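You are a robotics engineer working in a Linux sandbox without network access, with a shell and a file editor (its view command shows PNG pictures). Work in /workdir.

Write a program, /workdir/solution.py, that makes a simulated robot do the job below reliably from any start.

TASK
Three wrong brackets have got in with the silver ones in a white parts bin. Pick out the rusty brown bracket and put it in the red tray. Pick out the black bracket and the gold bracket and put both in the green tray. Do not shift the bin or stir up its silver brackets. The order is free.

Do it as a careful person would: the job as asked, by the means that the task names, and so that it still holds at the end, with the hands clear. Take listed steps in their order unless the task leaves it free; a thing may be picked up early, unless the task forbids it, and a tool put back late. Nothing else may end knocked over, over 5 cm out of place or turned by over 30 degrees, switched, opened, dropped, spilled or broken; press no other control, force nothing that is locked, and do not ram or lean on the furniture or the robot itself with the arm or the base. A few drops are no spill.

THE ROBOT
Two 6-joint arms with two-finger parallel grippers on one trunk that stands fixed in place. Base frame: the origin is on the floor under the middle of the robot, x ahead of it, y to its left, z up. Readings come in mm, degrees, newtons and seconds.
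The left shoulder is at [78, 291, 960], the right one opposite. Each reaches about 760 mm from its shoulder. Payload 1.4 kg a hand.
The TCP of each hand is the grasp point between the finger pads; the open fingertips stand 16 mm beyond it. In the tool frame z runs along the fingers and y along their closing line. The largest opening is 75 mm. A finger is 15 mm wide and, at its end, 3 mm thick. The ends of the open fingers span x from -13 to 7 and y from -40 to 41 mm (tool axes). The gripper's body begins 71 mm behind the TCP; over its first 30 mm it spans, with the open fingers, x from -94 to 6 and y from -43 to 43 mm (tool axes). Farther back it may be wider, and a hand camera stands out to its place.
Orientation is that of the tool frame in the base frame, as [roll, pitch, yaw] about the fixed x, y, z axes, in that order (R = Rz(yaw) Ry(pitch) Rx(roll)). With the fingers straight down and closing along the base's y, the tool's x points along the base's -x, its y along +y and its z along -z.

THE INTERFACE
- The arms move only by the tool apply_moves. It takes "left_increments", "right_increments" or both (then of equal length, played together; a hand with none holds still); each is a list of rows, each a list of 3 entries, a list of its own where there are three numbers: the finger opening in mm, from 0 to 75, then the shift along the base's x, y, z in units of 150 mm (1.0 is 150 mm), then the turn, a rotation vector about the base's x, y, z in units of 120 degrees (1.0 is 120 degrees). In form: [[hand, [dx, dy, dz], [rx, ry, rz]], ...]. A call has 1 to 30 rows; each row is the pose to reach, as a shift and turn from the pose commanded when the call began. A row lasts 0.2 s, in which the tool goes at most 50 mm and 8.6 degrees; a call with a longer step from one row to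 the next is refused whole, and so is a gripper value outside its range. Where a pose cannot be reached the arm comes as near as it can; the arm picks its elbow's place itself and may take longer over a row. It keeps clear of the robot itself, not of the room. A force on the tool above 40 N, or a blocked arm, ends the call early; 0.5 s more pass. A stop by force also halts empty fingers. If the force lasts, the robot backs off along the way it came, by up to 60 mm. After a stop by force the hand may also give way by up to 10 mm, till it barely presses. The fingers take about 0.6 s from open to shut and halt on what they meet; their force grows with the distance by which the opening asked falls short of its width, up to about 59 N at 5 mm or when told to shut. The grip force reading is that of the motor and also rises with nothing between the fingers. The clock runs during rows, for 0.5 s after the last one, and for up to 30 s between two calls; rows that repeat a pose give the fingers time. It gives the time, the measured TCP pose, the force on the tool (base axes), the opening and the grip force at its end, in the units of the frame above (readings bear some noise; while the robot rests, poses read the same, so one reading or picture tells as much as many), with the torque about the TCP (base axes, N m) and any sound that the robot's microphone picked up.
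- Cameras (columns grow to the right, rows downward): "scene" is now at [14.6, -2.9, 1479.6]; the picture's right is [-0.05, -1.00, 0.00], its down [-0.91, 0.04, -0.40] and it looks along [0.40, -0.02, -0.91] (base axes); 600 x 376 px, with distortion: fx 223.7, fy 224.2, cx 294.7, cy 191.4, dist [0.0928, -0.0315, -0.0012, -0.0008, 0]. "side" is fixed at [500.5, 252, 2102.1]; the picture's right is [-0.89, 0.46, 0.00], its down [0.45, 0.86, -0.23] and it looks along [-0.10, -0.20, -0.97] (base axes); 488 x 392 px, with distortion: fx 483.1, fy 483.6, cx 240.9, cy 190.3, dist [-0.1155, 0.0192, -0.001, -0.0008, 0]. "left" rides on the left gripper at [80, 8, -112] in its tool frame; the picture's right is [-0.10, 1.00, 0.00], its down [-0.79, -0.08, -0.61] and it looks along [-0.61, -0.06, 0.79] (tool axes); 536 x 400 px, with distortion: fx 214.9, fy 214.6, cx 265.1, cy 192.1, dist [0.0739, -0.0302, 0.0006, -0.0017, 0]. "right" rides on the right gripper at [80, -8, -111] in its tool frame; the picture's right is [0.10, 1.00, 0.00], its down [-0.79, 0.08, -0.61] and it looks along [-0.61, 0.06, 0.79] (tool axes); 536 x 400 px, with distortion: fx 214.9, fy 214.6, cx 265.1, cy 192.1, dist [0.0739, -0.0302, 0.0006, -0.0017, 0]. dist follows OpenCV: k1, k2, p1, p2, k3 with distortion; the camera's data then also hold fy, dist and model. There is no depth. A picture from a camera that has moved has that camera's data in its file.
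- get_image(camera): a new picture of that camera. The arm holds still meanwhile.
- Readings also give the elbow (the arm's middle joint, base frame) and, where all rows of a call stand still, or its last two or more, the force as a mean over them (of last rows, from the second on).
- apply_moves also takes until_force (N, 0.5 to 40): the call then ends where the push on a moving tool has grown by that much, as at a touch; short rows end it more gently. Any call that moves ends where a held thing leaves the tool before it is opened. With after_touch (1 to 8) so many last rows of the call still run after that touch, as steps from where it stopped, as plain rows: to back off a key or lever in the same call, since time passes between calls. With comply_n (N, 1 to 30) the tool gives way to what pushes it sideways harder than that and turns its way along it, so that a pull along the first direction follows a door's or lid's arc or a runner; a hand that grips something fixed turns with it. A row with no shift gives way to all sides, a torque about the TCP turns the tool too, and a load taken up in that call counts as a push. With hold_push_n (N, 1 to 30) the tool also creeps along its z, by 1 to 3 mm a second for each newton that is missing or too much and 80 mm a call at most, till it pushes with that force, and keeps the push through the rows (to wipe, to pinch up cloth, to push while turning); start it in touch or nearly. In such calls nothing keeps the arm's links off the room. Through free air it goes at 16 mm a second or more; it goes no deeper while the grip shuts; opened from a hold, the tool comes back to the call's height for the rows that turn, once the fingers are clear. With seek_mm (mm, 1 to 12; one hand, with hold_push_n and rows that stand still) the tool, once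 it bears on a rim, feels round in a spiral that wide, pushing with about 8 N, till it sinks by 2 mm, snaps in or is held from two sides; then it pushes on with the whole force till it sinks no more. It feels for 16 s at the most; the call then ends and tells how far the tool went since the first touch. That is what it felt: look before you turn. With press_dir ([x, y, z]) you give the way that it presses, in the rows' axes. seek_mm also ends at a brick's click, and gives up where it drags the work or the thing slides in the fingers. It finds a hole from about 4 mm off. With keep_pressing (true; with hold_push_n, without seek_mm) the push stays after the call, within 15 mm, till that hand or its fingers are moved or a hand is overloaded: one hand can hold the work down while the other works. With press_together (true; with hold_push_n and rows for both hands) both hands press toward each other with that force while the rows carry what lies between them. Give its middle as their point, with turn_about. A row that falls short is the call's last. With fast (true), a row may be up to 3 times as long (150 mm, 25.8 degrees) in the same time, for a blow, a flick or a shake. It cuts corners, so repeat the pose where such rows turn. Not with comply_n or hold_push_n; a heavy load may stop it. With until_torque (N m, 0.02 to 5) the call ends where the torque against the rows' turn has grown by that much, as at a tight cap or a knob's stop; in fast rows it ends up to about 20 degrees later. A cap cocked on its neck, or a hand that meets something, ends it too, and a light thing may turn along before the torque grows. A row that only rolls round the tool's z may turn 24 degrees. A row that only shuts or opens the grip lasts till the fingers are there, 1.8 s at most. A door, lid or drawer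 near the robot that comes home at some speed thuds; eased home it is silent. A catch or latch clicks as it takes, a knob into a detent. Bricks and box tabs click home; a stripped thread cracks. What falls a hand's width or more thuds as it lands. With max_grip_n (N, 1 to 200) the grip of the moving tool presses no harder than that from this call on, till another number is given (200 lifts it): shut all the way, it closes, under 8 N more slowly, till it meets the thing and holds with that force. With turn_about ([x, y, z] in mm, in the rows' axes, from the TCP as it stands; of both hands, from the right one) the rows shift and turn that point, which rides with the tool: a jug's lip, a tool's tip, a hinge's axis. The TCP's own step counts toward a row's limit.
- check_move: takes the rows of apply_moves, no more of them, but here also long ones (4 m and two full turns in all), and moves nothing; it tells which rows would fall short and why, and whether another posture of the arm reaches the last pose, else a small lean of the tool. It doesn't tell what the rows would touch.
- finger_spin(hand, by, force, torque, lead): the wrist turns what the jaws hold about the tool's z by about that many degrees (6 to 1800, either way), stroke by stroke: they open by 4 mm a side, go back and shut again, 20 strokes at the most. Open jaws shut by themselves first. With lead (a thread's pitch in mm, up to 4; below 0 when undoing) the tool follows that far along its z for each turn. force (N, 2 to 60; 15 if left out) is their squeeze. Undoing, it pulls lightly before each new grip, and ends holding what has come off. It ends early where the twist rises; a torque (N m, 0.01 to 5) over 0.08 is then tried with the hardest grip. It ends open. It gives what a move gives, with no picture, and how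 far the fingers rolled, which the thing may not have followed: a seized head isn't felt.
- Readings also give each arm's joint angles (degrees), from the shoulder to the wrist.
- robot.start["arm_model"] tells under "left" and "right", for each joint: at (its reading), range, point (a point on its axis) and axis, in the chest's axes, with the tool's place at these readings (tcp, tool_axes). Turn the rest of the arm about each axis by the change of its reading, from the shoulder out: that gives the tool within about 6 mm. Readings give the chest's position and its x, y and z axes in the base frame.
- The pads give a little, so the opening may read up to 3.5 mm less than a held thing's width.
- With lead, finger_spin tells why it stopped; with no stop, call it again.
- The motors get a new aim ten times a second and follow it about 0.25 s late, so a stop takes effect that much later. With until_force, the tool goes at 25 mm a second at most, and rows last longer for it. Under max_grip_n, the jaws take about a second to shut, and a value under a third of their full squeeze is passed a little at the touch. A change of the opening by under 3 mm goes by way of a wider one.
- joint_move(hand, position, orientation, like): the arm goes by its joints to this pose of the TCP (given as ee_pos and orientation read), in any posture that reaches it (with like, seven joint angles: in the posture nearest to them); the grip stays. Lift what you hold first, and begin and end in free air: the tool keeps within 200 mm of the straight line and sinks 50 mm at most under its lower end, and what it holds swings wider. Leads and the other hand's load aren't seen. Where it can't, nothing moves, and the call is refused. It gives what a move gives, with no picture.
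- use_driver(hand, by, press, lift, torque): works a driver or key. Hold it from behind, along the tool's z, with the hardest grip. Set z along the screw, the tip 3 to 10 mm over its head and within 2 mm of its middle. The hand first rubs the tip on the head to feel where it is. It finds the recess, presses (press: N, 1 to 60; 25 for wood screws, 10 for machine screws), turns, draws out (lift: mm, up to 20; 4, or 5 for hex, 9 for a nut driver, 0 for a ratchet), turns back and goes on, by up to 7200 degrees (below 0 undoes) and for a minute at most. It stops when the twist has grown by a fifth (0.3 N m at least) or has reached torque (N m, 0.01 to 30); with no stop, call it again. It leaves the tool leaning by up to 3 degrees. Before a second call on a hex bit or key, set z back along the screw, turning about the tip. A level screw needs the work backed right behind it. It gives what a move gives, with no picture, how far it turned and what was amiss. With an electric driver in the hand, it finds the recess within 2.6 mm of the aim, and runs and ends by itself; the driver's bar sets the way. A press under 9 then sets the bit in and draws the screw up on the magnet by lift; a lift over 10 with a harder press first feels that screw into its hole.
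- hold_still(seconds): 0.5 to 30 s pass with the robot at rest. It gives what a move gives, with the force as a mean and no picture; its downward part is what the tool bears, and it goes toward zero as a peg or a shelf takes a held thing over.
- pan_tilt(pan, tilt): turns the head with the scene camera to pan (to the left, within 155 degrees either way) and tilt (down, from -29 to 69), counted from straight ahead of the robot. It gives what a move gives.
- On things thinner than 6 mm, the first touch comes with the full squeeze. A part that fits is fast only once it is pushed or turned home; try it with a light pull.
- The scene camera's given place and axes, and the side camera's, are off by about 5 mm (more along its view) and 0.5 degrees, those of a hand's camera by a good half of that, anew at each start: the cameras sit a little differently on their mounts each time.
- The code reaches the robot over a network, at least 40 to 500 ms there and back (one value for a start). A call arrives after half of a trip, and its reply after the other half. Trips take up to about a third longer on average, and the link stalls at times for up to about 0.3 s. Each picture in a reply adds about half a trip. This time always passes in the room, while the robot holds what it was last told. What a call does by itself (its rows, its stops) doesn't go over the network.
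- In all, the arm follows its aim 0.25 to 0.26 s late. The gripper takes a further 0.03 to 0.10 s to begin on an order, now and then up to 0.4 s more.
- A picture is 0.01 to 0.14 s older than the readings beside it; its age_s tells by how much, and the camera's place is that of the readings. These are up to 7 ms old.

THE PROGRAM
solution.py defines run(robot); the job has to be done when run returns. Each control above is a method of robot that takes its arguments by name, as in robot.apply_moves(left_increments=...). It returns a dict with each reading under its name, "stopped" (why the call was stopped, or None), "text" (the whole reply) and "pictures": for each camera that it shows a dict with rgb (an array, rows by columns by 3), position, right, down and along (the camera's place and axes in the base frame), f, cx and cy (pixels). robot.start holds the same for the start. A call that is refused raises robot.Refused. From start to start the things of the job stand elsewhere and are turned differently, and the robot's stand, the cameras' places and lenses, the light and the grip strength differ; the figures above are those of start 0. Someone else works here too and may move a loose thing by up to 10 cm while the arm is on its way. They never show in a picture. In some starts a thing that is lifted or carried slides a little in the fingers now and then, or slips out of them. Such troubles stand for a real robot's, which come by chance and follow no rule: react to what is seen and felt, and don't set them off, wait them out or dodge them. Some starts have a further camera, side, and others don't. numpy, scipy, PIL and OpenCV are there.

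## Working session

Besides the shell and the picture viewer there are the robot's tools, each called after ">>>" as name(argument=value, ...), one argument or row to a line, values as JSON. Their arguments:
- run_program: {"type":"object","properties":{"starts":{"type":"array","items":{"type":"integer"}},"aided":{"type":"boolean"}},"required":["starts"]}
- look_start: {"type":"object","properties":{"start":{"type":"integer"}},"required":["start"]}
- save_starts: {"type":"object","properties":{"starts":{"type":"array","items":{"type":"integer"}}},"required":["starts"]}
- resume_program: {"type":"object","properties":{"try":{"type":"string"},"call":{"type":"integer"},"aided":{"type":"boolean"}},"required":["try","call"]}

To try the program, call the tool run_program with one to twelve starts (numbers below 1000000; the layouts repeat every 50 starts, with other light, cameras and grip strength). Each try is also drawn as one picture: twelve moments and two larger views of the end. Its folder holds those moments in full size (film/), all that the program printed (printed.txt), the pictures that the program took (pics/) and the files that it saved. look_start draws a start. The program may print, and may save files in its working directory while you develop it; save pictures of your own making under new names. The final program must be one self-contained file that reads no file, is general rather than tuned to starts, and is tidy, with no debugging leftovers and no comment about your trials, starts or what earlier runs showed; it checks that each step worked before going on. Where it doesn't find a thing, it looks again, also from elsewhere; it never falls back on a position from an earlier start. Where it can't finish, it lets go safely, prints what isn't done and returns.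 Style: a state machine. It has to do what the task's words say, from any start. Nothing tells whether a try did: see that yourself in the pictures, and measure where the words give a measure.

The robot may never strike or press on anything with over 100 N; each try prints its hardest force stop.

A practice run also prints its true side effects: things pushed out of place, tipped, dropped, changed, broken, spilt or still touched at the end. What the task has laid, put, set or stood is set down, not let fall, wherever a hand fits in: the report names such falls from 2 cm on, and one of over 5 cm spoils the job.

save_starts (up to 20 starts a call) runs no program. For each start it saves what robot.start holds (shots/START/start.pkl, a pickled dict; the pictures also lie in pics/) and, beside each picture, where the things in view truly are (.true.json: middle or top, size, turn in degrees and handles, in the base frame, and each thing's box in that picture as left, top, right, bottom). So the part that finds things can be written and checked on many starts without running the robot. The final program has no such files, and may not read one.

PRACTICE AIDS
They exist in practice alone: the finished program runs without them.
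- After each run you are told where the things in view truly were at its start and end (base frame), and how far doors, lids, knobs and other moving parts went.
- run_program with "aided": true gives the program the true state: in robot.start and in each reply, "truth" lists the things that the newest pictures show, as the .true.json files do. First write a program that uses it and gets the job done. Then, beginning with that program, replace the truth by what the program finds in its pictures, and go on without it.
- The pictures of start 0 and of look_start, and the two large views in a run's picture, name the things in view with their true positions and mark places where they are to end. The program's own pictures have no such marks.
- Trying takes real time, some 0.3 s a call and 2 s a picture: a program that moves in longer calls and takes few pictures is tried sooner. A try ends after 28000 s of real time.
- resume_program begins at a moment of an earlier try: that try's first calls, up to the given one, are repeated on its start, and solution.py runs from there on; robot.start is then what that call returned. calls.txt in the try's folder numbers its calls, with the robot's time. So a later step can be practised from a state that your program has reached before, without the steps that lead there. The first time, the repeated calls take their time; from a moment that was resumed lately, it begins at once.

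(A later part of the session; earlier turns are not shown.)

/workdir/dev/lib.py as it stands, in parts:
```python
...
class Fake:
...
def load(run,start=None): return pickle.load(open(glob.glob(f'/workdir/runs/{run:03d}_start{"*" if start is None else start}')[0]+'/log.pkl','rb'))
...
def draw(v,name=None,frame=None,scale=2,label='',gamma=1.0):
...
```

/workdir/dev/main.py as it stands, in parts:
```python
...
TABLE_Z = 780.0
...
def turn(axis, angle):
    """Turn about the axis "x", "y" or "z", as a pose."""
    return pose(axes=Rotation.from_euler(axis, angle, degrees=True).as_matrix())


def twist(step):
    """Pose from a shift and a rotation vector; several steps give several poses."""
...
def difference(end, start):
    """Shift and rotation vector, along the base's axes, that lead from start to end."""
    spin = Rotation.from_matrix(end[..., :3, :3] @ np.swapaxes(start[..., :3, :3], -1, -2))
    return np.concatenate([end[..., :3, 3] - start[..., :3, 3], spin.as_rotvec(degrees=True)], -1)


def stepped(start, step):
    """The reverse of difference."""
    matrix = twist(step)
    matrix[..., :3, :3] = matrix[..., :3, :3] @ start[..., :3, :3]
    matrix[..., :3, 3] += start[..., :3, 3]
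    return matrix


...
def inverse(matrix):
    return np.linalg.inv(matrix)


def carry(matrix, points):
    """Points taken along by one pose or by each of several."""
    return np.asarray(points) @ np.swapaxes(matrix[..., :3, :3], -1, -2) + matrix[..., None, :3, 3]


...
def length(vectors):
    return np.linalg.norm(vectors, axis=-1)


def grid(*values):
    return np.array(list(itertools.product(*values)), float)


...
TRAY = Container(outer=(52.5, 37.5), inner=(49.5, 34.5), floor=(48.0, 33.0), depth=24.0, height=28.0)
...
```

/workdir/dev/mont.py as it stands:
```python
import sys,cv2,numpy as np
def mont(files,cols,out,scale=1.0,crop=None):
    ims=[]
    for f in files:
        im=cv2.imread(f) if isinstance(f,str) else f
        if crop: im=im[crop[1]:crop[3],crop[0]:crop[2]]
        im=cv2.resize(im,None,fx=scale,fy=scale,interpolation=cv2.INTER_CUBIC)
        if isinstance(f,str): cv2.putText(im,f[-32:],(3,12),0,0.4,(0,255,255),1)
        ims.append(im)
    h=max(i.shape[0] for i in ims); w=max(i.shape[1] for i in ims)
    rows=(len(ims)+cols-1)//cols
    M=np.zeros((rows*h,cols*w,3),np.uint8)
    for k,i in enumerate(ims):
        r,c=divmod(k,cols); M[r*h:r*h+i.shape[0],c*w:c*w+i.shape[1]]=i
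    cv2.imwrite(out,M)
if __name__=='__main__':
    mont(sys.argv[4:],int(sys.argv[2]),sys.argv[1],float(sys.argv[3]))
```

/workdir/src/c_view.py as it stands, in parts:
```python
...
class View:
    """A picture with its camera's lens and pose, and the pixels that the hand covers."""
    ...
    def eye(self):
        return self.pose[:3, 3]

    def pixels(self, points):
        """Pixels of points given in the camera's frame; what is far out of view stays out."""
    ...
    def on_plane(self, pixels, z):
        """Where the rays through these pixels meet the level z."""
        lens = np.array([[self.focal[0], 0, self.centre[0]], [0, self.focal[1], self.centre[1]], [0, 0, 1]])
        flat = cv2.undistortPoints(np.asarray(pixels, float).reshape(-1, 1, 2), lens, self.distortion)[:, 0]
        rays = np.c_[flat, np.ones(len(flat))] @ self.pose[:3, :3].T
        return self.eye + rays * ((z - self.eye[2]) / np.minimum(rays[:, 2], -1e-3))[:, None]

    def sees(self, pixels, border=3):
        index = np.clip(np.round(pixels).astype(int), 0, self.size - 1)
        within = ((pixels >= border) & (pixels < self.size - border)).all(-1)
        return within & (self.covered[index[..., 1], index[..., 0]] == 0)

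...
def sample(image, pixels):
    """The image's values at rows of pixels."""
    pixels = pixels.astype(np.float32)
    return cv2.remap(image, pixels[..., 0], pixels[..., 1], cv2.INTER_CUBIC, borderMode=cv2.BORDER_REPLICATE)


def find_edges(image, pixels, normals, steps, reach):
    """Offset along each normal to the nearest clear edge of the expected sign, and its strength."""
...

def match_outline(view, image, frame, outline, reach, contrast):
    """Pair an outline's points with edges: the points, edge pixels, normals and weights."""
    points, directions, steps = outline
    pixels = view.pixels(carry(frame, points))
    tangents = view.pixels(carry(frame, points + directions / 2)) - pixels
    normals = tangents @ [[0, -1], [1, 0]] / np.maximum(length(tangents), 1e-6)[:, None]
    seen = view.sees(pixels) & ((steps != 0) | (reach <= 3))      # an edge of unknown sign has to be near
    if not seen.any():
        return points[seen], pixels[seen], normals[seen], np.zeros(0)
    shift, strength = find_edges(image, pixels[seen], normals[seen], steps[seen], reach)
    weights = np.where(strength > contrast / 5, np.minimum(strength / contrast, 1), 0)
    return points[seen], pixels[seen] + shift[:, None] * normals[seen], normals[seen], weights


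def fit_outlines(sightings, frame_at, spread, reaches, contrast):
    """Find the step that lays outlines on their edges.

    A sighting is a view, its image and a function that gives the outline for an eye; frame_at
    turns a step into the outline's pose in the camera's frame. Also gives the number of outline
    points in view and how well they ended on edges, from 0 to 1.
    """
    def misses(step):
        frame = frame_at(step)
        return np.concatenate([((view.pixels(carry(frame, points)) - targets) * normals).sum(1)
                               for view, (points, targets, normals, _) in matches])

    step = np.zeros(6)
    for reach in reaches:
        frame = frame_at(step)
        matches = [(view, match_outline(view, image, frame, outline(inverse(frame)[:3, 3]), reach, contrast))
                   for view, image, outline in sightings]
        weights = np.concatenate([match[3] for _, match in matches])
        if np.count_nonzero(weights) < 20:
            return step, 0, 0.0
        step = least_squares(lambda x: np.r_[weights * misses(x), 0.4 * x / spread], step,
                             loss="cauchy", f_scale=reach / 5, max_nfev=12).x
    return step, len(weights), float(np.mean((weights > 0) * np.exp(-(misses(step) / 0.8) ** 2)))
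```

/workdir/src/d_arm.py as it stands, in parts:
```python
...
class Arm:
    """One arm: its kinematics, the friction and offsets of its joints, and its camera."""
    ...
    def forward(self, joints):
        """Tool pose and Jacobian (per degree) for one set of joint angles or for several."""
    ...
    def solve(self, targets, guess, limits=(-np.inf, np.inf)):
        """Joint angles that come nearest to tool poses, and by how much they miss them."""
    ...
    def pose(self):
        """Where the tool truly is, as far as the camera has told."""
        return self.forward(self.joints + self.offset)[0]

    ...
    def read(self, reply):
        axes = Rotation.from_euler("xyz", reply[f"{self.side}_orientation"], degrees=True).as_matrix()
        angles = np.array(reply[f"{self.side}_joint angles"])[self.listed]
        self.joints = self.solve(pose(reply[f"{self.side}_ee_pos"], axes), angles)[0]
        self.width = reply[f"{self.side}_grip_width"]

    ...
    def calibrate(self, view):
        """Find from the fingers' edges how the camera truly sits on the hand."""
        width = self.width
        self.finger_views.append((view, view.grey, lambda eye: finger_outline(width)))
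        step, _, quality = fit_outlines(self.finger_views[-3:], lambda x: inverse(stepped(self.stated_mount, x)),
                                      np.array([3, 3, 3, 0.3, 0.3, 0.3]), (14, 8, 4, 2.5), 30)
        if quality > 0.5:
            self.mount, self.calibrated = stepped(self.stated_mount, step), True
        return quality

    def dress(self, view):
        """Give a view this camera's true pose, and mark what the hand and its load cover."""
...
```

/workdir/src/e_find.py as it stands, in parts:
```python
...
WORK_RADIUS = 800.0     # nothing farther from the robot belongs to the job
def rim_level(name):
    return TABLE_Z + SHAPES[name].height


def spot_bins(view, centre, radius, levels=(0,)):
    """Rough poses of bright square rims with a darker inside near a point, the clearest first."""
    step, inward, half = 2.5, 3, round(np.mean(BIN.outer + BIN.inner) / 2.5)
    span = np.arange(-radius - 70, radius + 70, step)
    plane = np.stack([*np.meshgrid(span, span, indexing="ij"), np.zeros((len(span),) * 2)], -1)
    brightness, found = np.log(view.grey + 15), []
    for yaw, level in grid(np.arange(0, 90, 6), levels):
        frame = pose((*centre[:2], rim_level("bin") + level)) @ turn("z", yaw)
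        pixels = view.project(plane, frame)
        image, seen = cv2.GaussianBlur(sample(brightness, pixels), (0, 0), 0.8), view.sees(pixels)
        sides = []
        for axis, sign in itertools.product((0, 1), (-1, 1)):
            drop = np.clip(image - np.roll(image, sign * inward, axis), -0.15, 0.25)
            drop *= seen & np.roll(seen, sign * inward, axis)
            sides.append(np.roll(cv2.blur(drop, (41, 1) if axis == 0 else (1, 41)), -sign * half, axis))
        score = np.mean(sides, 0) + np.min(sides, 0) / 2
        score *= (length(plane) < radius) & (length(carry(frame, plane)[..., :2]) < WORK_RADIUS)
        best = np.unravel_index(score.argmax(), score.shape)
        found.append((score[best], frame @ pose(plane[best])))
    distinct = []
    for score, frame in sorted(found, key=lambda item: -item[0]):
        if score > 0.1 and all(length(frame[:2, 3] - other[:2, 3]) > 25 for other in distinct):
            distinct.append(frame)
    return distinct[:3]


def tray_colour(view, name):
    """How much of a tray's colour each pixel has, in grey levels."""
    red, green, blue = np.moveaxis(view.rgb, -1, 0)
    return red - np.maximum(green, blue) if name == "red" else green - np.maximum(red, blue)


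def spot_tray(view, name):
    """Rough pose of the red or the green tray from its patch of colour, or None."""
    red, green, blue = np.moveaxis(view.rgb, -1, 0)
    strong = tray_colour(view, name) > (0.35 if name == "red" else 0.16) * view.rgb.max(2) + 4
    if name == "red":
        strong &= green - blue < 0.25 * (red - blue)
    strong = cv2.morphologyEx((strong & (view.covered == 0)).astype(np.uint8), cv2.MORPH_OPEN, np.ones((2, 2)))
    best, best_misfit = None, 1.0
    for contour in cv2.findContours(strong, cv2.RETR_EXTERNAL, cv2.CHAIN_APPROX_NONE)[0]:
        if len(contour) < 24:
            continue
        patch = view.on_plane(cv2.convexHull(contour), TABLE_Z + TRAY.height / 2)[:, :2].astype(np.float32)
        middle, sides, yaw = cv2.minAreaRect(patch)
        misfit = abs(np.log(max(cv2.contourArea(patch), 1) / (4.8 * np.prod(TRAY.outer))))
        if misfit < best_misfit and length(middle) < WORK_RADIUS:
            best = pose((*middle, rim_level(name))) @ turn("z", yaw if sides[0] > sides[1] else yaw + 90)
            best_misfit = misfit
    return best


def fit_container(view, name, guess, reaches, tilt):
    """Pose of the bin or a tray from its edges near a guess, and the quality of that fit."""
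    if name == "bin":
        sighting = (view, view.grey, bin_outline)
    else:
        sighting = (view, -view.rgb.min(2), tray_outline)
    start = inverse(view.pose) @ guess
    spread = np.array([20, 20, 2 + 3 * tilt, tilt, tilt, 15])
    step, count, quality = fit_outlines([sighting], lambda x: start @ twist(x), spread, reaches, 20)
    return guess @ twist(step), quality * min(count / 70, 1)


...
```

View /workdir/view/a.png

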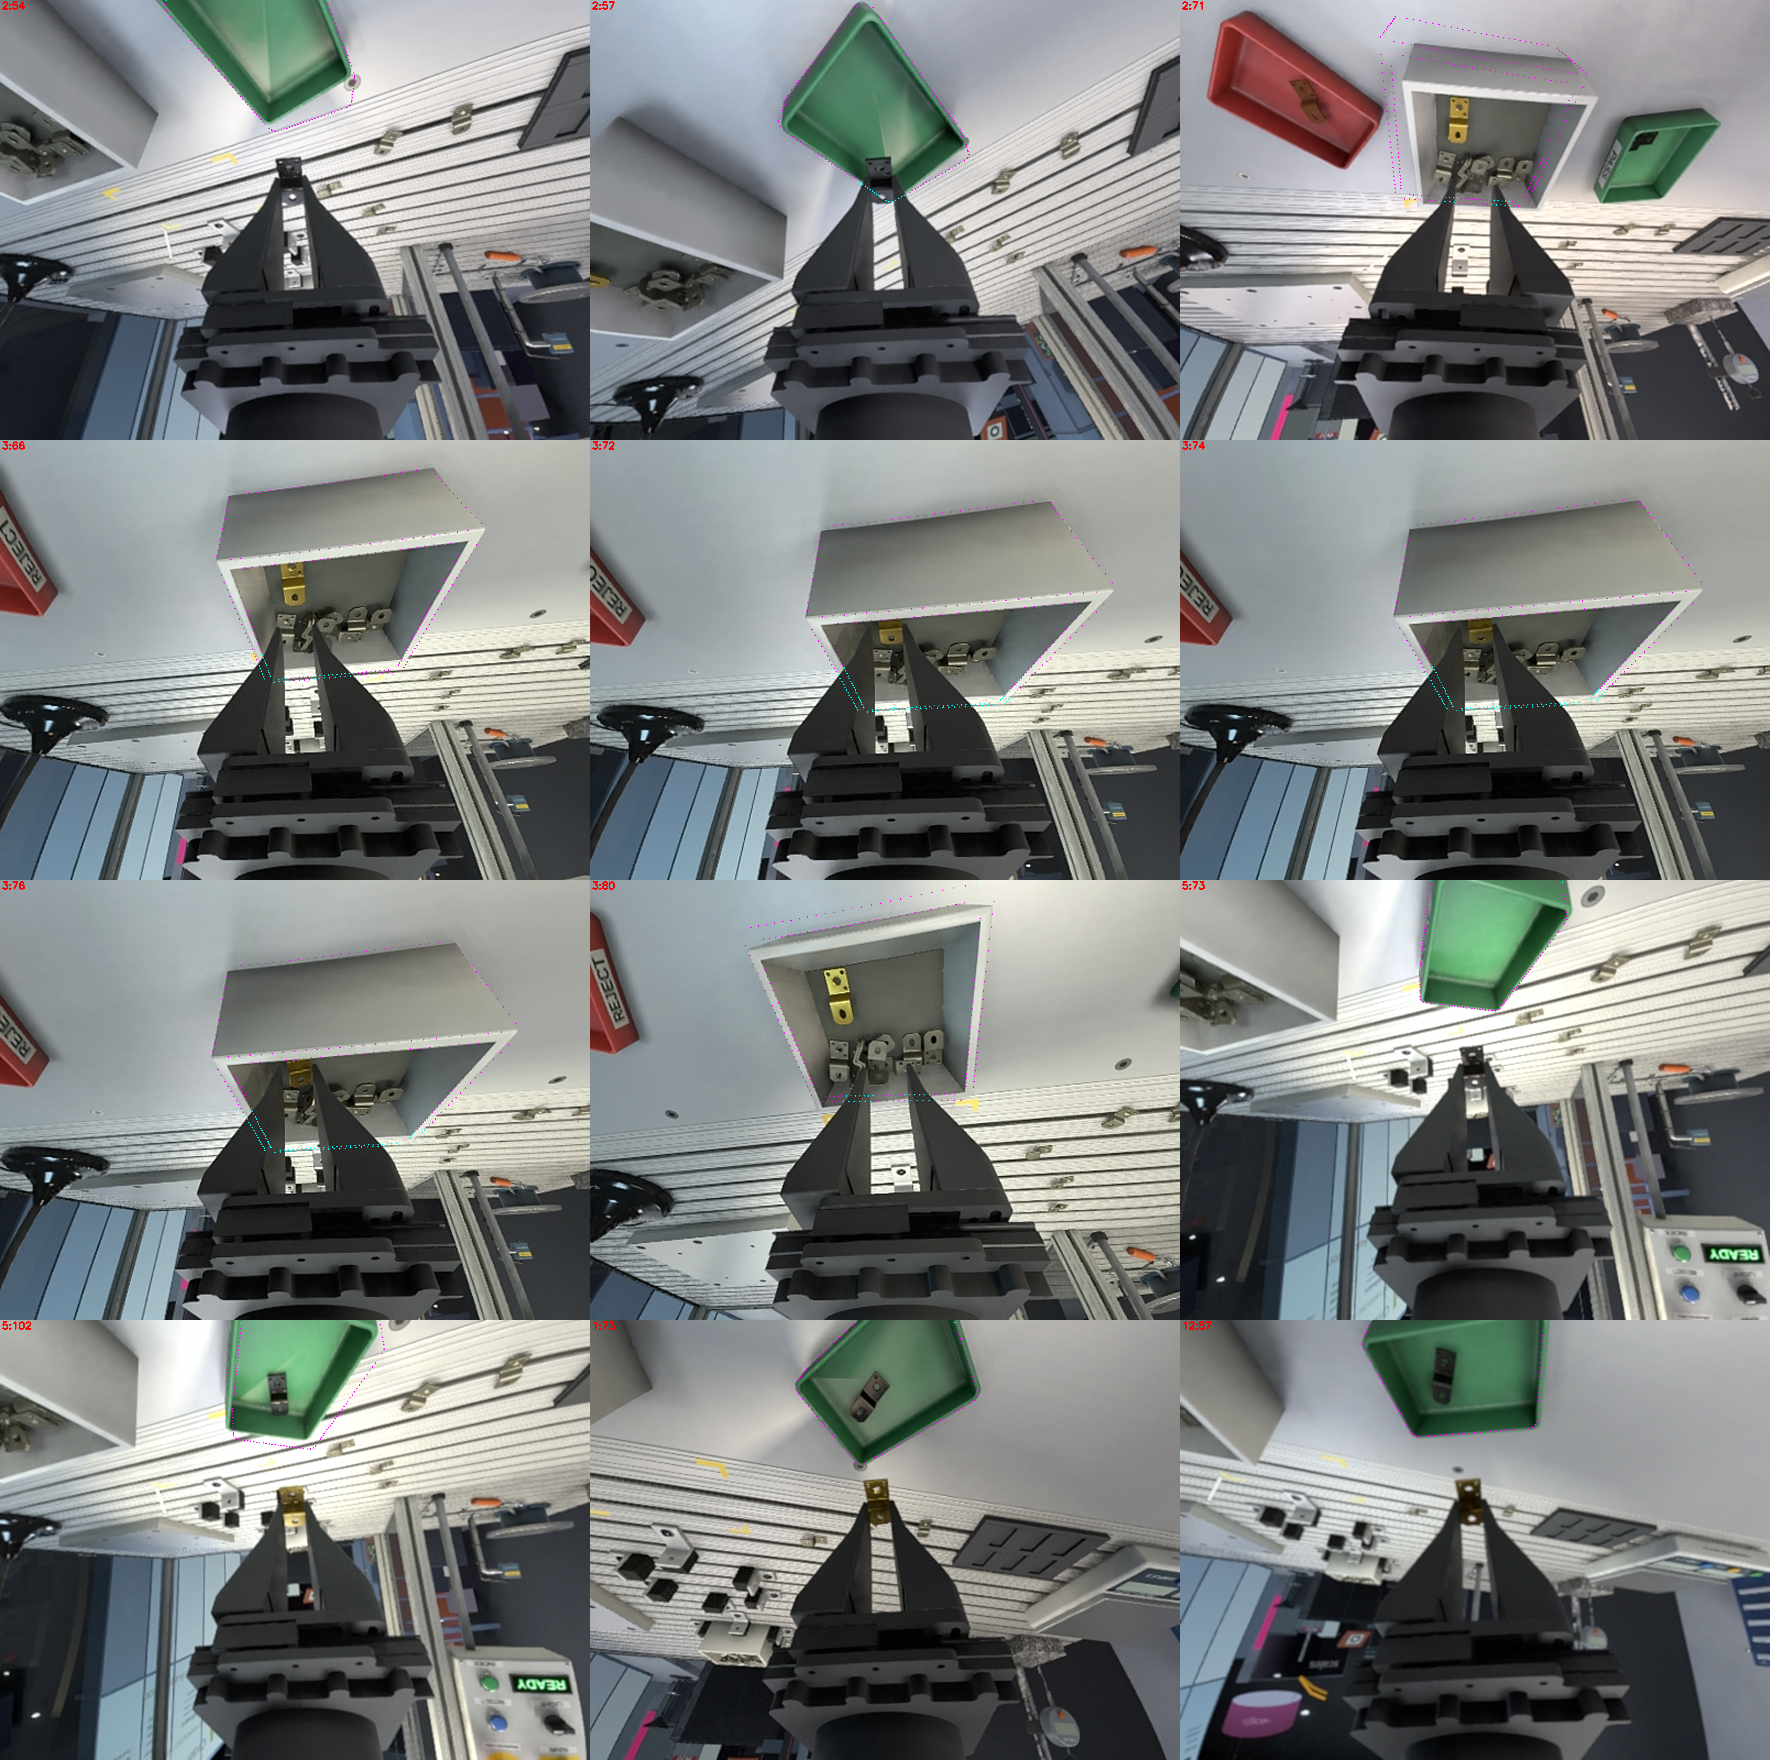

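```bash
cd /workdir; python - <<'E'
s=open('src/c_view.py').read()
old=s[s.index("def fit_outlines"):]
new='''def fit_outlines(sightings, frame_at, spread, reaches, contrast, step=np.zeros(6)):
    """Find the step that lays outlines on their edges; spread tells how large it may well be.

    A sighting is a view, its image and a function that gives the outline for an eye; frame_at
    turns steps into the outline's pose in the camera's frame. Also gives the quality of the fit:
    the share of the outline that ended on edges.
    """
    def misses(steps):
        frames = frame_at(steps)
        return np.concatenate([((view.pixels(carry(frames, points)) - targets) * normals).sum(-1)
                               for view, (points, targets, normals, _) in matches], -1)

    stiffness, nudges = 2 / np.square(spread), np.vstack([np.zeros(6), 0.01 * np.eye(6)])
    for reach in reaches:
        frame = frame_at(step)
        matches = [(view, match_outline(view, image, frame, outline(inverse(frame)[:3, 3]), reach, contrast))
                   for view, image, outline in sightings]
        weights = np.concatenate([match[3] for _, match in matches])
        if np.count_nonzero(weights) < 20:
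            return step, 0.0
        for _ in range(4):
            now, *nudged = misses(step + nudges)
            slopes = (nudged - now) / 0.01
            trusted = slopes * weights / (1 + (now * 4 / reach) ** 2)
            step = step - np.linalg.solve(trusted @ slopes.T + np.diag(stiffness), trusted @ now + stiffness * step)
    return step, float(np.sum((weights > 0) * np.exp(-(misses(step) / 0.8) ** 2)) / max(len(weights), 70))


'''
s=s.replace(old,new)
open('src/c_view.py','w').write(s)
s=open('src/d_arm.py').read()
s=s.replace('''        step, _, quality = fit_outlines(self.finger_views[-3:], lambda x: inverse(stepped(self.stated_mount, x)),
                                      np.array([3, 3, 3, 0.3, 0.3, 0.3]), (14, 8, 4, 2.5), 30)''','''        step, quality = fit_outlines(self.finger_views[-3:], lambda x: inverse(stepped(self.stated_mount, x)),
                                     np.array([10, 10, 10, 1, 1, 1]), (14, 8, 4, 2.5), 30)''')
open('src/d_arm.py','w').write(s)
s=open('src/e_find.py').read()
old=s[s.index("def fit_container"):]
new='''def fit_container(view, name, guess, tilt, reaches, jitter=np.zeros(6)):
    """Pose of the bin or a tray from its edges near a level guess, and the quality of that fit."""
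    sighting = (view, view.grey, bin_outline) if name == "bin" else (view, -view.rgb.min(2), tray_outline)
    start, spread = inverse(view.pose) @ guess, np.array([40, 40, 4 * tilt, tilt, tilt, 30])
    step, quality = fit_outlines([sighting], lambda x: start @ twist(x), spread, reaches, 20, jitter)
    return guess @ twist(step), quality - 0.02 * np.sum((step / spread)[2:5] ** 2)


def measure_container(view, name, guess, tilt):
    """Exact pose of the bin or a tray in a hand camera's view, or None.

    The guess is tried first; tilt tells by how many degrees the view's pose may be off.
    """
    best, quality = fit_container(view, name, guess, tilt, (6, 3, 2))
    if quality < 0.74 or tilt > 1:
        if name == "bin":
            rough, yaws = spot_bins(view, guess[:3, 3], 130, (-20, 0, 20) if tilt > 1 else (0,))[:2], (0, 90)
        else:
            rough, yaws = [frame for frame in [spot_tray(view, name)] if frame is not None], range(0, 180, 30)
        starts = [guess] + [frame @ turn("z", yaw) for frame in rough for yaw in yaws]
        jitters = 4 * np.vstack([np.zeros(6), np.eye(2, 6), -np.eye(2, 6)])
        for start, jitter in itertools.product(starts, jitters):
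            start = pose((0, 0, rim_level(name) - start[2, 3])) @ start
            frame, merit = fit_container(view, name, start, tilt, (12, 8, 5, 3, 2), jitter)
            if merit > quality:
                best, quality = frame, merit
    if quality < 0.55:
        return None
    return best @ turn("z", 180) if best[:3, 0] @ guess[:3, 0] < 0 else best


'''
s=s.replace(old,new)
open('src/e_find.py','w').write(s)
E
cat > dev/data.py <<'E'
from lib import *
NAMES={'bin':'white parts bin','red':'reject tray','green':'pass tray'}
def true_frame(T,name):
    t=T[NAMES[name]]
    return pose((*t['centre'][:2],rim_level(name)))@turn('z',t['yaw']+(90 if name=='bin' else 0))
def views(run,start):
    """hand views with readings"""
    L=load(run,start); A={h:Arm(Fake(L[0]['r']),h) for h in ('left','right')}; out=[]; last=L[0]['r']; T={}
    for i,e in enumerate(L):
        if 'clock' in e['r'] and 'left_ee_pos' in e['r']: last=e['r']
        for t in e['r'].get('truth') or []:
            if t['name']!='steel bracket' and t['centre'][0]<900: T[t['name']]=t
        if e.get('seen'):
            s=e['seen'][-1]; a=A[s['side']]; a.read(last)
            out.append(dict(run=run,start=start,i=i,name=s['name'],side=s['side'],joints=a.joints.copy(),width=a.width,load=s['load'],mount=s['mount'],pic=e['r']['pictures'][s['side']],T=dict(T),arm=a,offset=s['offset'],colour=s['colour']))
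    return out
def dressed(d,offset):
    a=d['arm']; a.joints,a.width,a.load,a.mount,a.offset=d['joints'],d['width'],d['load'],d['mount'],offset
    return a.dress(View(d['pic']))
E
cat > dev/t14.py <<'E'
from data import *
import time
RUNS=[(7,0)]+[(10,s) for s in (1,2,3,5,8,12,15,39)]
res={}
for run,st in RUNS:
    D=views(run,st)
    for side in ('left','right'):
        DD=[d for d in D if d['side']==side]
        if not DD: continue
        # best-effort fits from the true pose with loose priors
        off=np.median([d['offset'] for d in DD if d['name']=='bin'][:8],0)
        for d in DD:
            v=dressed(d,off); g=true_frame(d['T'],d['name'])
            f=measure_container(v,d['name'],g,3)
            d['q']=0 if f is None else fit_container(v,d['name'],f,30,(2,))[1]
            d['rel']=None if f is None else inverse(d['arm'].pose)@f
        ok=[d for d in DD if d['q']>0.6]
        a=DD[0]['arm']
        def err(o,S): return np.array([difference(a.forward(d['joints']+o[:6])[0]@d['rel'],pose(o[6:])@true_frame(d['T'],d['name'])) for d in S])
        B=[d for d in ok if d['name']=='bin']
        o=least_squares(lambda o:np.r_[(err(o,B)*[1,1,1,3,3,3]).ravel(),o[:6]/[.5,.5,.5,3,3,3],o[6:]/2],np.r_[off,0,0,0],loss='soft_l1').x
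        for d in DD: d['o']=o; d['err']=err(o,[d])[0] if d['rel'] is not None else None
        E=err(o,B); print(st,side,o,'bin n',len(B),'/',sum(d['name']=='bin' for d in DD),'qmin',round(min(d['q'] for d in DD if d['name']=='bin'),2),'sd',E.std(0))
        res[run,st,side]=DD
pickle.dump(res,open('dev/ds.pkl','wb'))
E
time python dev/t14.py
```

```text
0 left [ -0.36   0.54   0.17   3.06   1.65  -0.67 -10.16   5.07  -2.92] bin n 23 / 23 qmin 0.8 sd [0.67 0.74 0.92 0.15 0.21 0.12]
0 right [-1.09  0.54  0.04  1.68 -0.42  1.70 -1.17  0.39 -1.05] bin n 8 / 8 qmin 0.78 sd [0.47 0.53 0.69 0.10 0.05 0.11]
1 left [ -0.74   0.65   0.33   4.72  -0.01  -1.57 -16.07   0.30  -0.78] bin n 6 / 9 qmin 0 sd [0.42 0.79 0.73 0.10 0.24 0.14]
1 right [-0.07  0.01 -0.06 -2.11 -0.45 -0.22  7.31  2.02 -0.22] bin n 5 / 5 qmin 0.76 sd [0.62 0.47 0.88 0.06 0.25 0.09]
2 left [ -1.30   0.88  -0.43   5.86  -0.85   0.22 -16.47   1.30   1.19] bin n 5 / 6 qmin 0 sd [1.67 0.93 0.59 0.06 0.21 0.04]
2 right [ 0.08 -0.15 -0.02 -1.58  0.77  2.89  7.35  1.42 -0.47] bin n 13 / 13 qmin 0.8 sd [0.65 0.68 0.28 0.19 0.14 0.09]
3 left [-0.26  0.31  0.19  2.55  0.00 -2.52 -8.81  2.40 -2.05] bin n 22 / 23 qmin 0.58 sd [1.70 1.09 0.87 0.56 0.42 0.54]
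3 right [-0.17  0.26 -0.13  0.33  0.31  0.61  0.81  0.37 -0.70] bin n 5 / 5 qmin 0.77 sd [1.00 1.02 0.64 0.13 0.17 0.11]
5 left [ 0.19  0.37  0.07  0.11  1.24 -2.30 -0.41  1.92 -3.52] bin n 18 / 18 qmin 0.76 sd [0.61 0.70 1.02 0.12 0.17 0.13]
5 right [ 0.58  0.28 -0.18 -0.09  2.26  2.23  1.89 -0.20 -0.80] bin n 7 / 7 qmin 0.75 sd [0.69 1.20 1.03 0.04 0.10 0.12]
8 left [ 0.57  0.41 -0.13  1.41  3.27  0.24 -3.93  3.82 -2.30] bin n 9 / 9 qmin 0.77 sd [0.67 1.13 0.79 0.06 0.14 0.15]
8 right [ 0.18  0.42 -0.12  0.91  1.34 -1.03 -3.11 -1.52 -0.90] bin n 5 / 5 qmin 0.64 sd [ 0.68  1.25  3.07  0.28  0.15 35.95]
12 left [-0.20  0.45 -0.33  1.44  1.38  6.02 -2.81  2.74 -1.83] bin n 11 / 11 qmin 0.77 sd [0.62 0.66 0.33 0.12 0.16 0.14]
12 right [-1.27  0.99 -0.02  3.46 -0.12  3.26 -5.59 -0.67 -1.25] bin n 7 / 9 qmin 0 sd [0.79 0.69 0.74 0.11 0.07 0.09]
15 left [ -0.32   0.57  -0.06   3.50  -0.13  -1.06 -11.76   0.61  -2.09] bin n 17 / 17 qmin 0.77 sd [0.52 0.79 0.57 0.11 0.15 0.11]
39 right [-0.06  0.02  0.03  0.94 -0.50 -0.35 -2.93  1.28 -2.41] bin n 16 / 16 qmin 0.69 sd [0.78 0.66 0.34 0.25 0.11 0.15]Traceback (most recent call last):
  File "/workdir/dev/t14.py", line 25, in <module>
    pickle.dump(res,open('dev/ds.pkl','wb'))
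    ~~~~~~~~~~~^^^^^^^^^^^^^^^^^^^^^^^^^^^^^
AttributeError: Can't get local object 'Arm.calibrate.<locals>.<lambda>'

real	4m52.845s
user	4m45.347s
sys	0m4.969s
```

```bash
cd /workdir; python - <<'E'
s=open('src/c_view.py').read()
old=s[s.index("def match_outline"):s.index("def fit_outlines")]
new='''def outline_normals(view, frame, outline):
    """Pixels of an outline's points, and the directions across it in the picture."""
    points, directions, _ = outline
    pixels = view.pixels(carry(frame, points))
    tangents = view.pixels(carry(frame, points + directions / 2)) - pixels
    return pixels, tangents @ [[0, -1], [1, 0]] / np.maximum(length(tangents), 1e-6)[:, None]


def sweep_outline(view, image, frame, outline, trials, contrast):
    """How well an outline lies on edges after each of many small steps from its pose."""
    (points, _, steps), normals = outline, outline_normals(view, frame, outline)[1]
    pixels, image = view.pixels(carry(frame @ twist(trials), points)), cv2.GaussianBlur(image, (0, 0), 1)
    rise = np.tanh((sample(image, pixels + 2 * normals) - sample(image, pixels - 2 * normals)) / contrast)
    return np.where(view.sees(pixels), np.where(steps == 0, np.abs(rise), rise * steps), 0.3).mean(1)


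def match_outline(view, image, frame, outline, reach, contrast):
    """Pair an outline's points with edges: the points, edge pixels, normals and weights."""
    (points, _, steps), (pixels, normals) = outline, outline_normals(view, frame, outline)
    seen = view.sees(pixels) & ((steps != 0) | (reach <= 3))      # an edge of unknown sign has to be near
    if not seen.any():
        return points[seen], pixels[seen], normals[seen], np.zeros(0)
    shift, strength = find_edges(image, pixels[seen], normals[seen], steps[seen], reach)
    weights = np.where(strength > contrast / 5, np.minimum(strength / contrast, 1), 0)
    return points[seen], pixels[seen] + shift[:, None] * normals[seen], normals[seen], weights


'''
s=s.replace(old,new)
open('src/c_view.py','w').write(s)
s=open('src/e_find.py').read()
old=s[s.index("def fit_container"):]
new='''def fit_container(view, name, guess, tilt, wide):
    """Pose of the bin or a tray from its edges near a level guess, and the quality of that fit."""
    image, outline = (view.grey, bin_outline) if name == "bin" else (-view.rgb.min(2), tray_outline)
    start, spread = inverse(view.pose) @ guess, np.array([40, 40, 4 * tilt, tilt, tilt, 30])
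    trials = np.zeros((1, 6))
    if wide:
        shifts = np.arange(-8, 9) * length(start[:3, 3]) / 60
        trials = grid(shifts, shifts, (-12, 0, 12) if tilt > 1 else (0,), (0,), (0,), range(-9, 10, 3))
        points, directions, steps = outline(inverse(start)[:3, 3])
        merits = sweep_outline(view, image, start, (points[::2], directions[::2], steps[::2]), trials, 25)
        trials = trials[np.argsort(-merits)[:5]]
    fits = [fit_outlines([(view, image, outline)], lambda x: start @ twist(x), spread, (6, 4, 3, 2), 20, trial)
            for trial in trials]
    return max(((guess @ twist(step), quality - 0.02 * np.sum((step / spread)[2:5] ** 2)) for step, quality in fits),
               key=lambda fit: fit[1])


def measure_container(view, name, guess, tilt):
    """Exact pose of the bin or a tray in a hand camera's view, or None.

    The guess is tried first; tilt tells by how many degrees the view's pose may be off.
    """
    def starts():
        yield guess, False
        yield guess, True
        for frame in spot_bins(view, guess[:3, 3], 130) if name == "bin" else spot_trays(view, name):
            yield frame, True
            yield frame @ turn("z", 90), True

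    best, quality = None, 0.55
    for start, wide in starts():
        frame, merit = fit_container(view, name, start, tilt, wide)
        if merit > quality:
            best, quality = frame @ turn("z", 0 if frame[:3, 0] @ guess[:3, 0] > 0 else 180), merit
        if quality > 0.75:
            break
    return best


'''
s=s.replace(old,new)
old=s[s.index("def spot_tray(view"):s.index("def fit_container")]
new='''def spot_trays(view, name):
    """Rough poses of patches with the colour and about the size of a tray, the likeliest first."""
    red, green, blue = np.moveaxis(view.rgb, -1, 0)
    if name == "red":
        strong = (red - np.maximum(green, blue) > 0.35 * red + 4) & (green - blue < 0.25 * (red - blue))
    else:
        strong = green - np.maximum(red, blue) > 0.16 * green + 4
    strong = cv2.morphologyEx((strong & (view.covered == 0)).astype(np.uint8), cv2.MORPH_OPEN, np.ones((2, 2)))
    found = []
    for contour in cv2.findContours(strong, cv2.RETR_EXTERNAL, cv2.CHAIN_APPROX_NONE)[0]:
        patch = view.on_plane(cv2.convexHull(contour), TABLE_Z + TRAY.height / 2)[:, :2].astype(np.float32)
        middle, sides, yaw = cv2.minAreaRect(patch)
        misfit = abs(np.log(max(cv2.contourArea(patch), 1) / (4.8 * np.prod(TRAY.outer))))
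        if len(contour) >= 24 and misfit < 1 and length(middle) < WORK_RADIUS:
            found.append((misfit, pose((*middle, rim_level(name))) @ turn("z", yaw + 90 * (sides[0] < sides[1]))))
    return [frame for _, frame in sorted(found, key=lambda item: item[0])]


'''
s=s.replace(old,new)
old=s[s.index("def tray_colour"):s.index("def spot_trays")]
s=s.replace(old,'')
s=s.replace("def spot_bins(view, centre, radius, levels=(0,)):","def spot_bins(view, centre, radius):")
s=s.replace("    for yaw, level in grid(np.arange(0, 90, 6), levels):\n        frame = pose((*centre[:2], rim_level(\"bin\") + level)) @ turn(\"z\", yaw)","    for yaw in range(0, 90, 6):\n        frame = pose((*centre[:2], rim_level(\"bin\"))) @ turn(\"z\", yaw)")
open('src/e_find.py','w').write(s)
E
cat > dev/t14.py <<'E'
from data import *
import time
from multiprocessing import Pool
RUNS=[(7,0)]+[(10,s) for s in (1,2,3,5,8,12,15,39)]
def job(rs):
    run,st=rs; res={}
    D=views(run,st)
    for side in ('left','right'):
        DD=[d for d in D if d['side']==side]
        if not DD: continue
        DD[0]['arm'].finger_views=[]
        off=np.median([d['offset'] for d in DD if d['name']=='bin'][:8],0)
        for d in DD:
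            v=dressed(d,off); g=true_frame(d['T'],d['name'])
            f=measure_container(v,d['name'],g,3)
            d['q']=0 if f is None else fit_container(v,d['name'],f,30,False)[1]
            d['rel']=None if f is None else inverse(d['arm'].pose)@f
        ok=[d for d in DD if d['q']>0.7]
        a=DD[0]['arm']
        def err(o,S): return np.array([difference(a.forward(d['joints']+o[:6])[0]@d['rel'],pose(o[6:])@true_frame(d['T'],d['name'])) for d in S])
        B=[d for d in ok if d['name']=='bin']
        o=least_squares(lambda o:np.r_[(err(o,B)*[1,1,1,3,3,3]).ravel(),o[:6]/[.5,.5,.5,3,3,3],o[6:]/2],np.r_[off,0,0,0],loss='soft_l1').x
        for d in DD: d['o']=o; d['err']=err(o,[d])[0] if d['rel'] is not None else None
        E=err(o,B); print(st,side,'bin n',len(B),'low',[(d['i'],d['name'],round(d['q'],2)) for d in DD if d['q']<.73],'sd',E.std(0),flush=True)
        res[run,st,side]=DD
    return res
if __name__=='__main__':
    cv2.setNumThreads(1)
    res={}
    for r in Pool(2).map(job,RUNS,1): res.update(r)
    pickle.dump(res,open('dev/ds.pkl','wb'))
E
export OMP_NUM_THREADS=1 OPENBLAS_NUM_THREADS=1; time python dev/t14.py
```

```text
1 left bin n 9 low [] sd [0.47 0.87 0.66 0.10 0.23 0.15]
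1 right bin n 5 low [] sd [0.62 0.47 0.88 0.05 0.25 0.09]
0 left bin n 23 low [] sd [0.67 0.74 0.92 0.15 0.21 0.12]
2 left bin n 5 low [(40, 'bin', np.float64(0.61)), (54, 'green', np.float64(0.69))] sd [1.67 0.93 0.59 0.06 0.21 0.05]
2 right bin n 13 low [] sd [0.65 0.68 0.28 0.19 0.14 0.09]
0 right bin n 8 low [] sd [0.47 0.53 0.69 0.10 0.05 0.11]
5 left bin n 17 low [(98, 'bin', np.float64(0.66))] sd [0.58 0.62 1.01 0.12 0.15 0.11]
5 right bin n 7 low [] sd [0.69 1.19 1.03 0.04 0.10 0.12]
3 left bin n 19 low [(84, 'bin', np.float64(0.59)), (88, 'bin', np.float64(0.7)), (90, 'bin', np.float64(0.67)), (92, 'bin', np.float64(0.67))] sd [0.72 0.94 0.47 0.15 0.13 0.17]
3 right bin n 5 low [] sd [1.00 1.02 0.63 0.13 0.17 0.11]
8 left bin n 9 low [] sd [0.67 1.13 0.79 0.06 0.14 0.15]
12 left bin n 10 low [(83, 'bin', np.float64(0.69))] sd [0.61 0.68 0.31 0.13 0.18 0.13]
8 right bin n 5 low [(14, 'bin', np.float64(0.72)), (16, 'bin', np.float64(0.72))] sd [0.55 0.80 1.13 0.05 0.15 0.08]
12 right bin n 9 low [] sd [0.85 0.74 0.66 0.12 0.07 0.11]
39 right bin n 15 low [(16, 'bin', np.float64(0.64)), (27, 'red', 0)] sd [0.79 0.65 0.34 0.25 0.11 0.15]
15 left bin n 17 low [] sd [0.52 0.79 0.56 0.11 0.15 0.11]
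real	1m50.967s
user	1m21.150s
sys	1m42.231s
```

```bash
cd /workdir; cat > dev/t15.py <<'E'
from data import *
res=pickle.load(open('dev/ds.pkl','rb'))
want=[(2,40),(5,98),(12,83),(8,14),(39,16),(39,27)]
ims=[]
for (run,st,side),DD in res.items():
    for d in DD:
        if (st,d['i']) in want:
            v=dressed(d,d['o'][:6]); g=pose(d['o'][6:])@true_frame(d['T'],d['name'])
            f,q=fit_container(v,d['name'],g,1,False); f2,q2=fit_container(v,d['name'],g,1,True)
            print(st,d['i'],q,q2,difference(f,g),difference(f2,g),d['err'])
            ims.append(draw(v,d['name'],f,2,f"{st}:{d['i']}",.8)[:560,150:900])
mont(ims,3,'/workdir/view/a.png',.8)
for (run,st,side),DD in res.items():
    for d in DD:
        if d['name']!='bin' and d['err'] is not None and st in (8,12,15,39):
            v=dressed(d,d['o'][:6]); print(st,side,d['i'],d['name'],round(d['q'],2),d['err'],round(float(length(v.eye-true_frame(d['T'],d['name'])[:3,3]))))
E
python dev/t15.py
```

```text
2 40 0.41872874721565234 0.6086454278469836 [ 2.60 -0.36  0.09  0.40 -0.59 -0.64] [-21.68   4.92  -1.37   0.44   0.31  -0.29] [  7.46   5.91 -11.99   0.86   0.97  -0.04]
5 98 0.7538290083035566 0.7555756382012178 [ 1.10  1.63  1.32  0.07 -0.26  0.37] [ 1.09  1.63  1.33  0.06 -0.26  0.35] [ 1.01  1.64  1.41 -0.01 -0.33  0.29]
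8 14 0.7220991920031488 0.7226112310222664 [-0.00 -0.34  0.66  0.06 -0.15  0.01] [-0.00 -0.34  0.66  0.07 -0.15  0.01] [-0.02 -0.34  0.69  0.10 -0.18  0.05]
12 83 0.7683710388893559 0.7683710388893559 [ 0.17  0.22  0.40 -0.13 -0.26 -0.15] [ 0.17  0.22  0.40 -0.13 -0.26 -0.15] [ 0.13  0.24  0.45 -0.19 -0.29 -0.20]
39 16 0.6850155625259385 0.6894733199914446 [ 0.35 -0.72 -0.07  0.11 -0.13 -0.05] [ 0.35 -0.71 -0.07  0.11 -0.14 -0.06] [ 0.31 -0.79 -0.05  0.24 -0.20  0.01]
39 27 0.49757015451895803 0.502178465129518 [-2.61 -5.83  0.68 -0.15 -0.09  0.63] [-2.58 -5.80  0.73 -0.19 -0.11  0.53] None
8 left 47 green 0.95 [-1.93  2.64 -1.50  0.97  0.05  0.29] 185
8 left 50 green 0.9 [-0.17  0.43 -1.33  0.55  1.05 -0.19] 151
8 left 52 green 0.89 [-0.73 -0.02 -1.60  0.69  1.14 -0.16] 148
8 left 54 green 0.86 [-0.77 -0.24 -1.70  0.53  1.01 -0.15] 125
8 left 58 green 0.98 [-1.92  3.31 -1.05  0.40  0.57  0.04] 188
8 left 72 green 0.95 [-2.09  2.98 -1.99  0.62 -0.15  0.19] 188
8 left 75 green 0.89 [-0.12  1.65 -1.78  0.99  1.00  0.11] 180
8 left 77 green 0.9 [-0.57 -0.31 -2.32  1.02  0.94 -0.11] 176
8 left 79 green 0.87 [-0.29 -0.19 -2.41  0.71  0.63 -0.02] 158
8 left 83 green 0.98 [-2.20  1.32 -1.09  0.33  0.55 -0.27] 187
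8 right 21 red 0.96 [ 0.24 -3.66 -3.13 -0.94  0.11 -0.38] 187
8 right 24 red 0.89 [ 1.01 -1.64 -3.06 -0.57  0.89  0.10] 157
8 right 26 red 0.88 [ 0.99 -2.31 -2.95 -0.57  0.78 -0.03] 139
8 right 30 red 0.9 [ 0.76 -3.91 -3.16 -0.13  1.14 -0.24] 189
12 left 62 green 0.86 [ 2.75 -1.37 -7.25 -1.56  1.11  0.49] 187
12 left 65 green 0.84 [-1.34 -0.06 -1.59 -0.88  2.32  0.29] 155
12 left 67 green 0.8 [-1.61  1.21 -1.96 -1.89  2.44  0.23] 152
12 left 69 green 0.8 [-1.97  0.36 -1.13 -0.40  1.65  0.50] 126
12 left 73 green 0.98 [-4.48 -0.19  1.63  0.75  1.56  0.88] 188
12 left 87 green 0.9 [-2.39 -0.66 -2.54 -1.30  1.16  0.57] 188
12 left 90 green 0.86 [-1.56 -0.96 -1.91 -0.77  1.60  0.09] 156
12 left 92 green 0.86 [-1.68 -0.01 -1.13 -0.21  1.34  0.53] 138
12 left 96 green 0.97 [-5.15 -1.93  1.84  0.38  2.02  0.57] 188
12 right 29 red 0.96 [-1.10 -5.35 -3.31 -0.79 -0.10 -0.13] 187
12 right 32 red 0.89 [-2.93 -4.95 -4.68 -0.99  0.91 -0.12] 159
12 right 34 red 0.9 [-3.75 -2.73 -4.91 -1.02  1.00  0.18] 160
12 right 36 red 0.85 [-4.14 -2.36 -5.05 -0.66  0.96  0.30] 140
12 right 41 red 0.9 [-2.86 -3.19 -3.96 -1.09  1.43  0.04] 191
15 left 20 red 0.96 [ 0.84 -2.67  1.17 -0.08  0.50  0.20] 186
15 left 23 red 0.91 [ 2.26 -1.73  2.10  0.11  1.17  0.23] 162
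15 left 25 red 0.91 [ 1.76 -1.50  1.12 -0.06  0.73  0.27] 138
15 left 29 red 0.87 [ 3.27 -1.12  2.47  0.37  1.67  0.46] 195
15 left 46 green 0.8 [-0.73  4.12 -1.43  0.32  0.22 -0.10] 188
15 left 49 green 0.85 [-0.60  2.95 -2.36  0.76  1.65 -0.10] 167
15 left 51 green 0.83 [-0.60  0.65 -2.34  0.79  1.58 -0.26] 163
15 left 53 green 0.79 [-0.53  0.24 -2.36  0.72  0.94 -0.21] 142
15 left 57 green 0.75 [ 0.29  1.59 -0.62  0.99  1.52  0.34] 195
15 left 78 green 0.8 [-0.62  3.91 -1.30  0.32  0.14 -0.11] 189
15 left 81 green 0.84 [-0.28  3.48 -1.70  0.94  1.09  0.01] 161
15 left 83 green 0.83 [-0.70  0.99 -2.77  0.93  0.65 -0.10] 139
15 left 87 green 0.77 [ 0.47  1.97 -0.37  1.00  1.75  0.46] 195
39 right 20 red 0.89 [-2.45 -4.77  0.95  0.19  0.35 -0.06] 184
39 right 23 red 0.86 [-0.87 -5.43  0.75 -0.13  0.71 -0.13] 153
39 right 25 red 0.76 [-0.41 -5.18  0.35  0.02  0.64  0.24] 153
39 right 31 red 0.88 [-3.17 -3.49  0.79 -0.81  0.10 -0.23] 184
39 right 55 green 0.84 [-1.75  4.03  1.12 -0.04  0.22 -0.10] 187
39 right 58 green 0.85 [-0.65  4.96  0.41 -0.33  0.26  0.31] 164
39 right 60 green 0.81 [ 3.25  5.61 -2.39  0.60  0.49  0.30] 145
39 right 65 green 0.97 [-1.74  3.59  0.86 -0.06  0.80  0.33] 190
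39 right 79 green 0.96 [-1.28  3.94  1.46  0.53  0.66  0.21] 186
39 right 82 green 0.83 [ 2.12  2.83 -1.36  0.89  2.59 -0.32] 136
39 right 84 green 0.83 [-0.82  4.61  1.35  0.11  0.30  0.40] 140
39 right 86 green 0.75 [-1.26  4.54  0.83  0.19  0.46  0.27] 116
39 right 90 green 0.94 [-0.85  1.74  0.38  0.04  0.35 -0.06] 187
```

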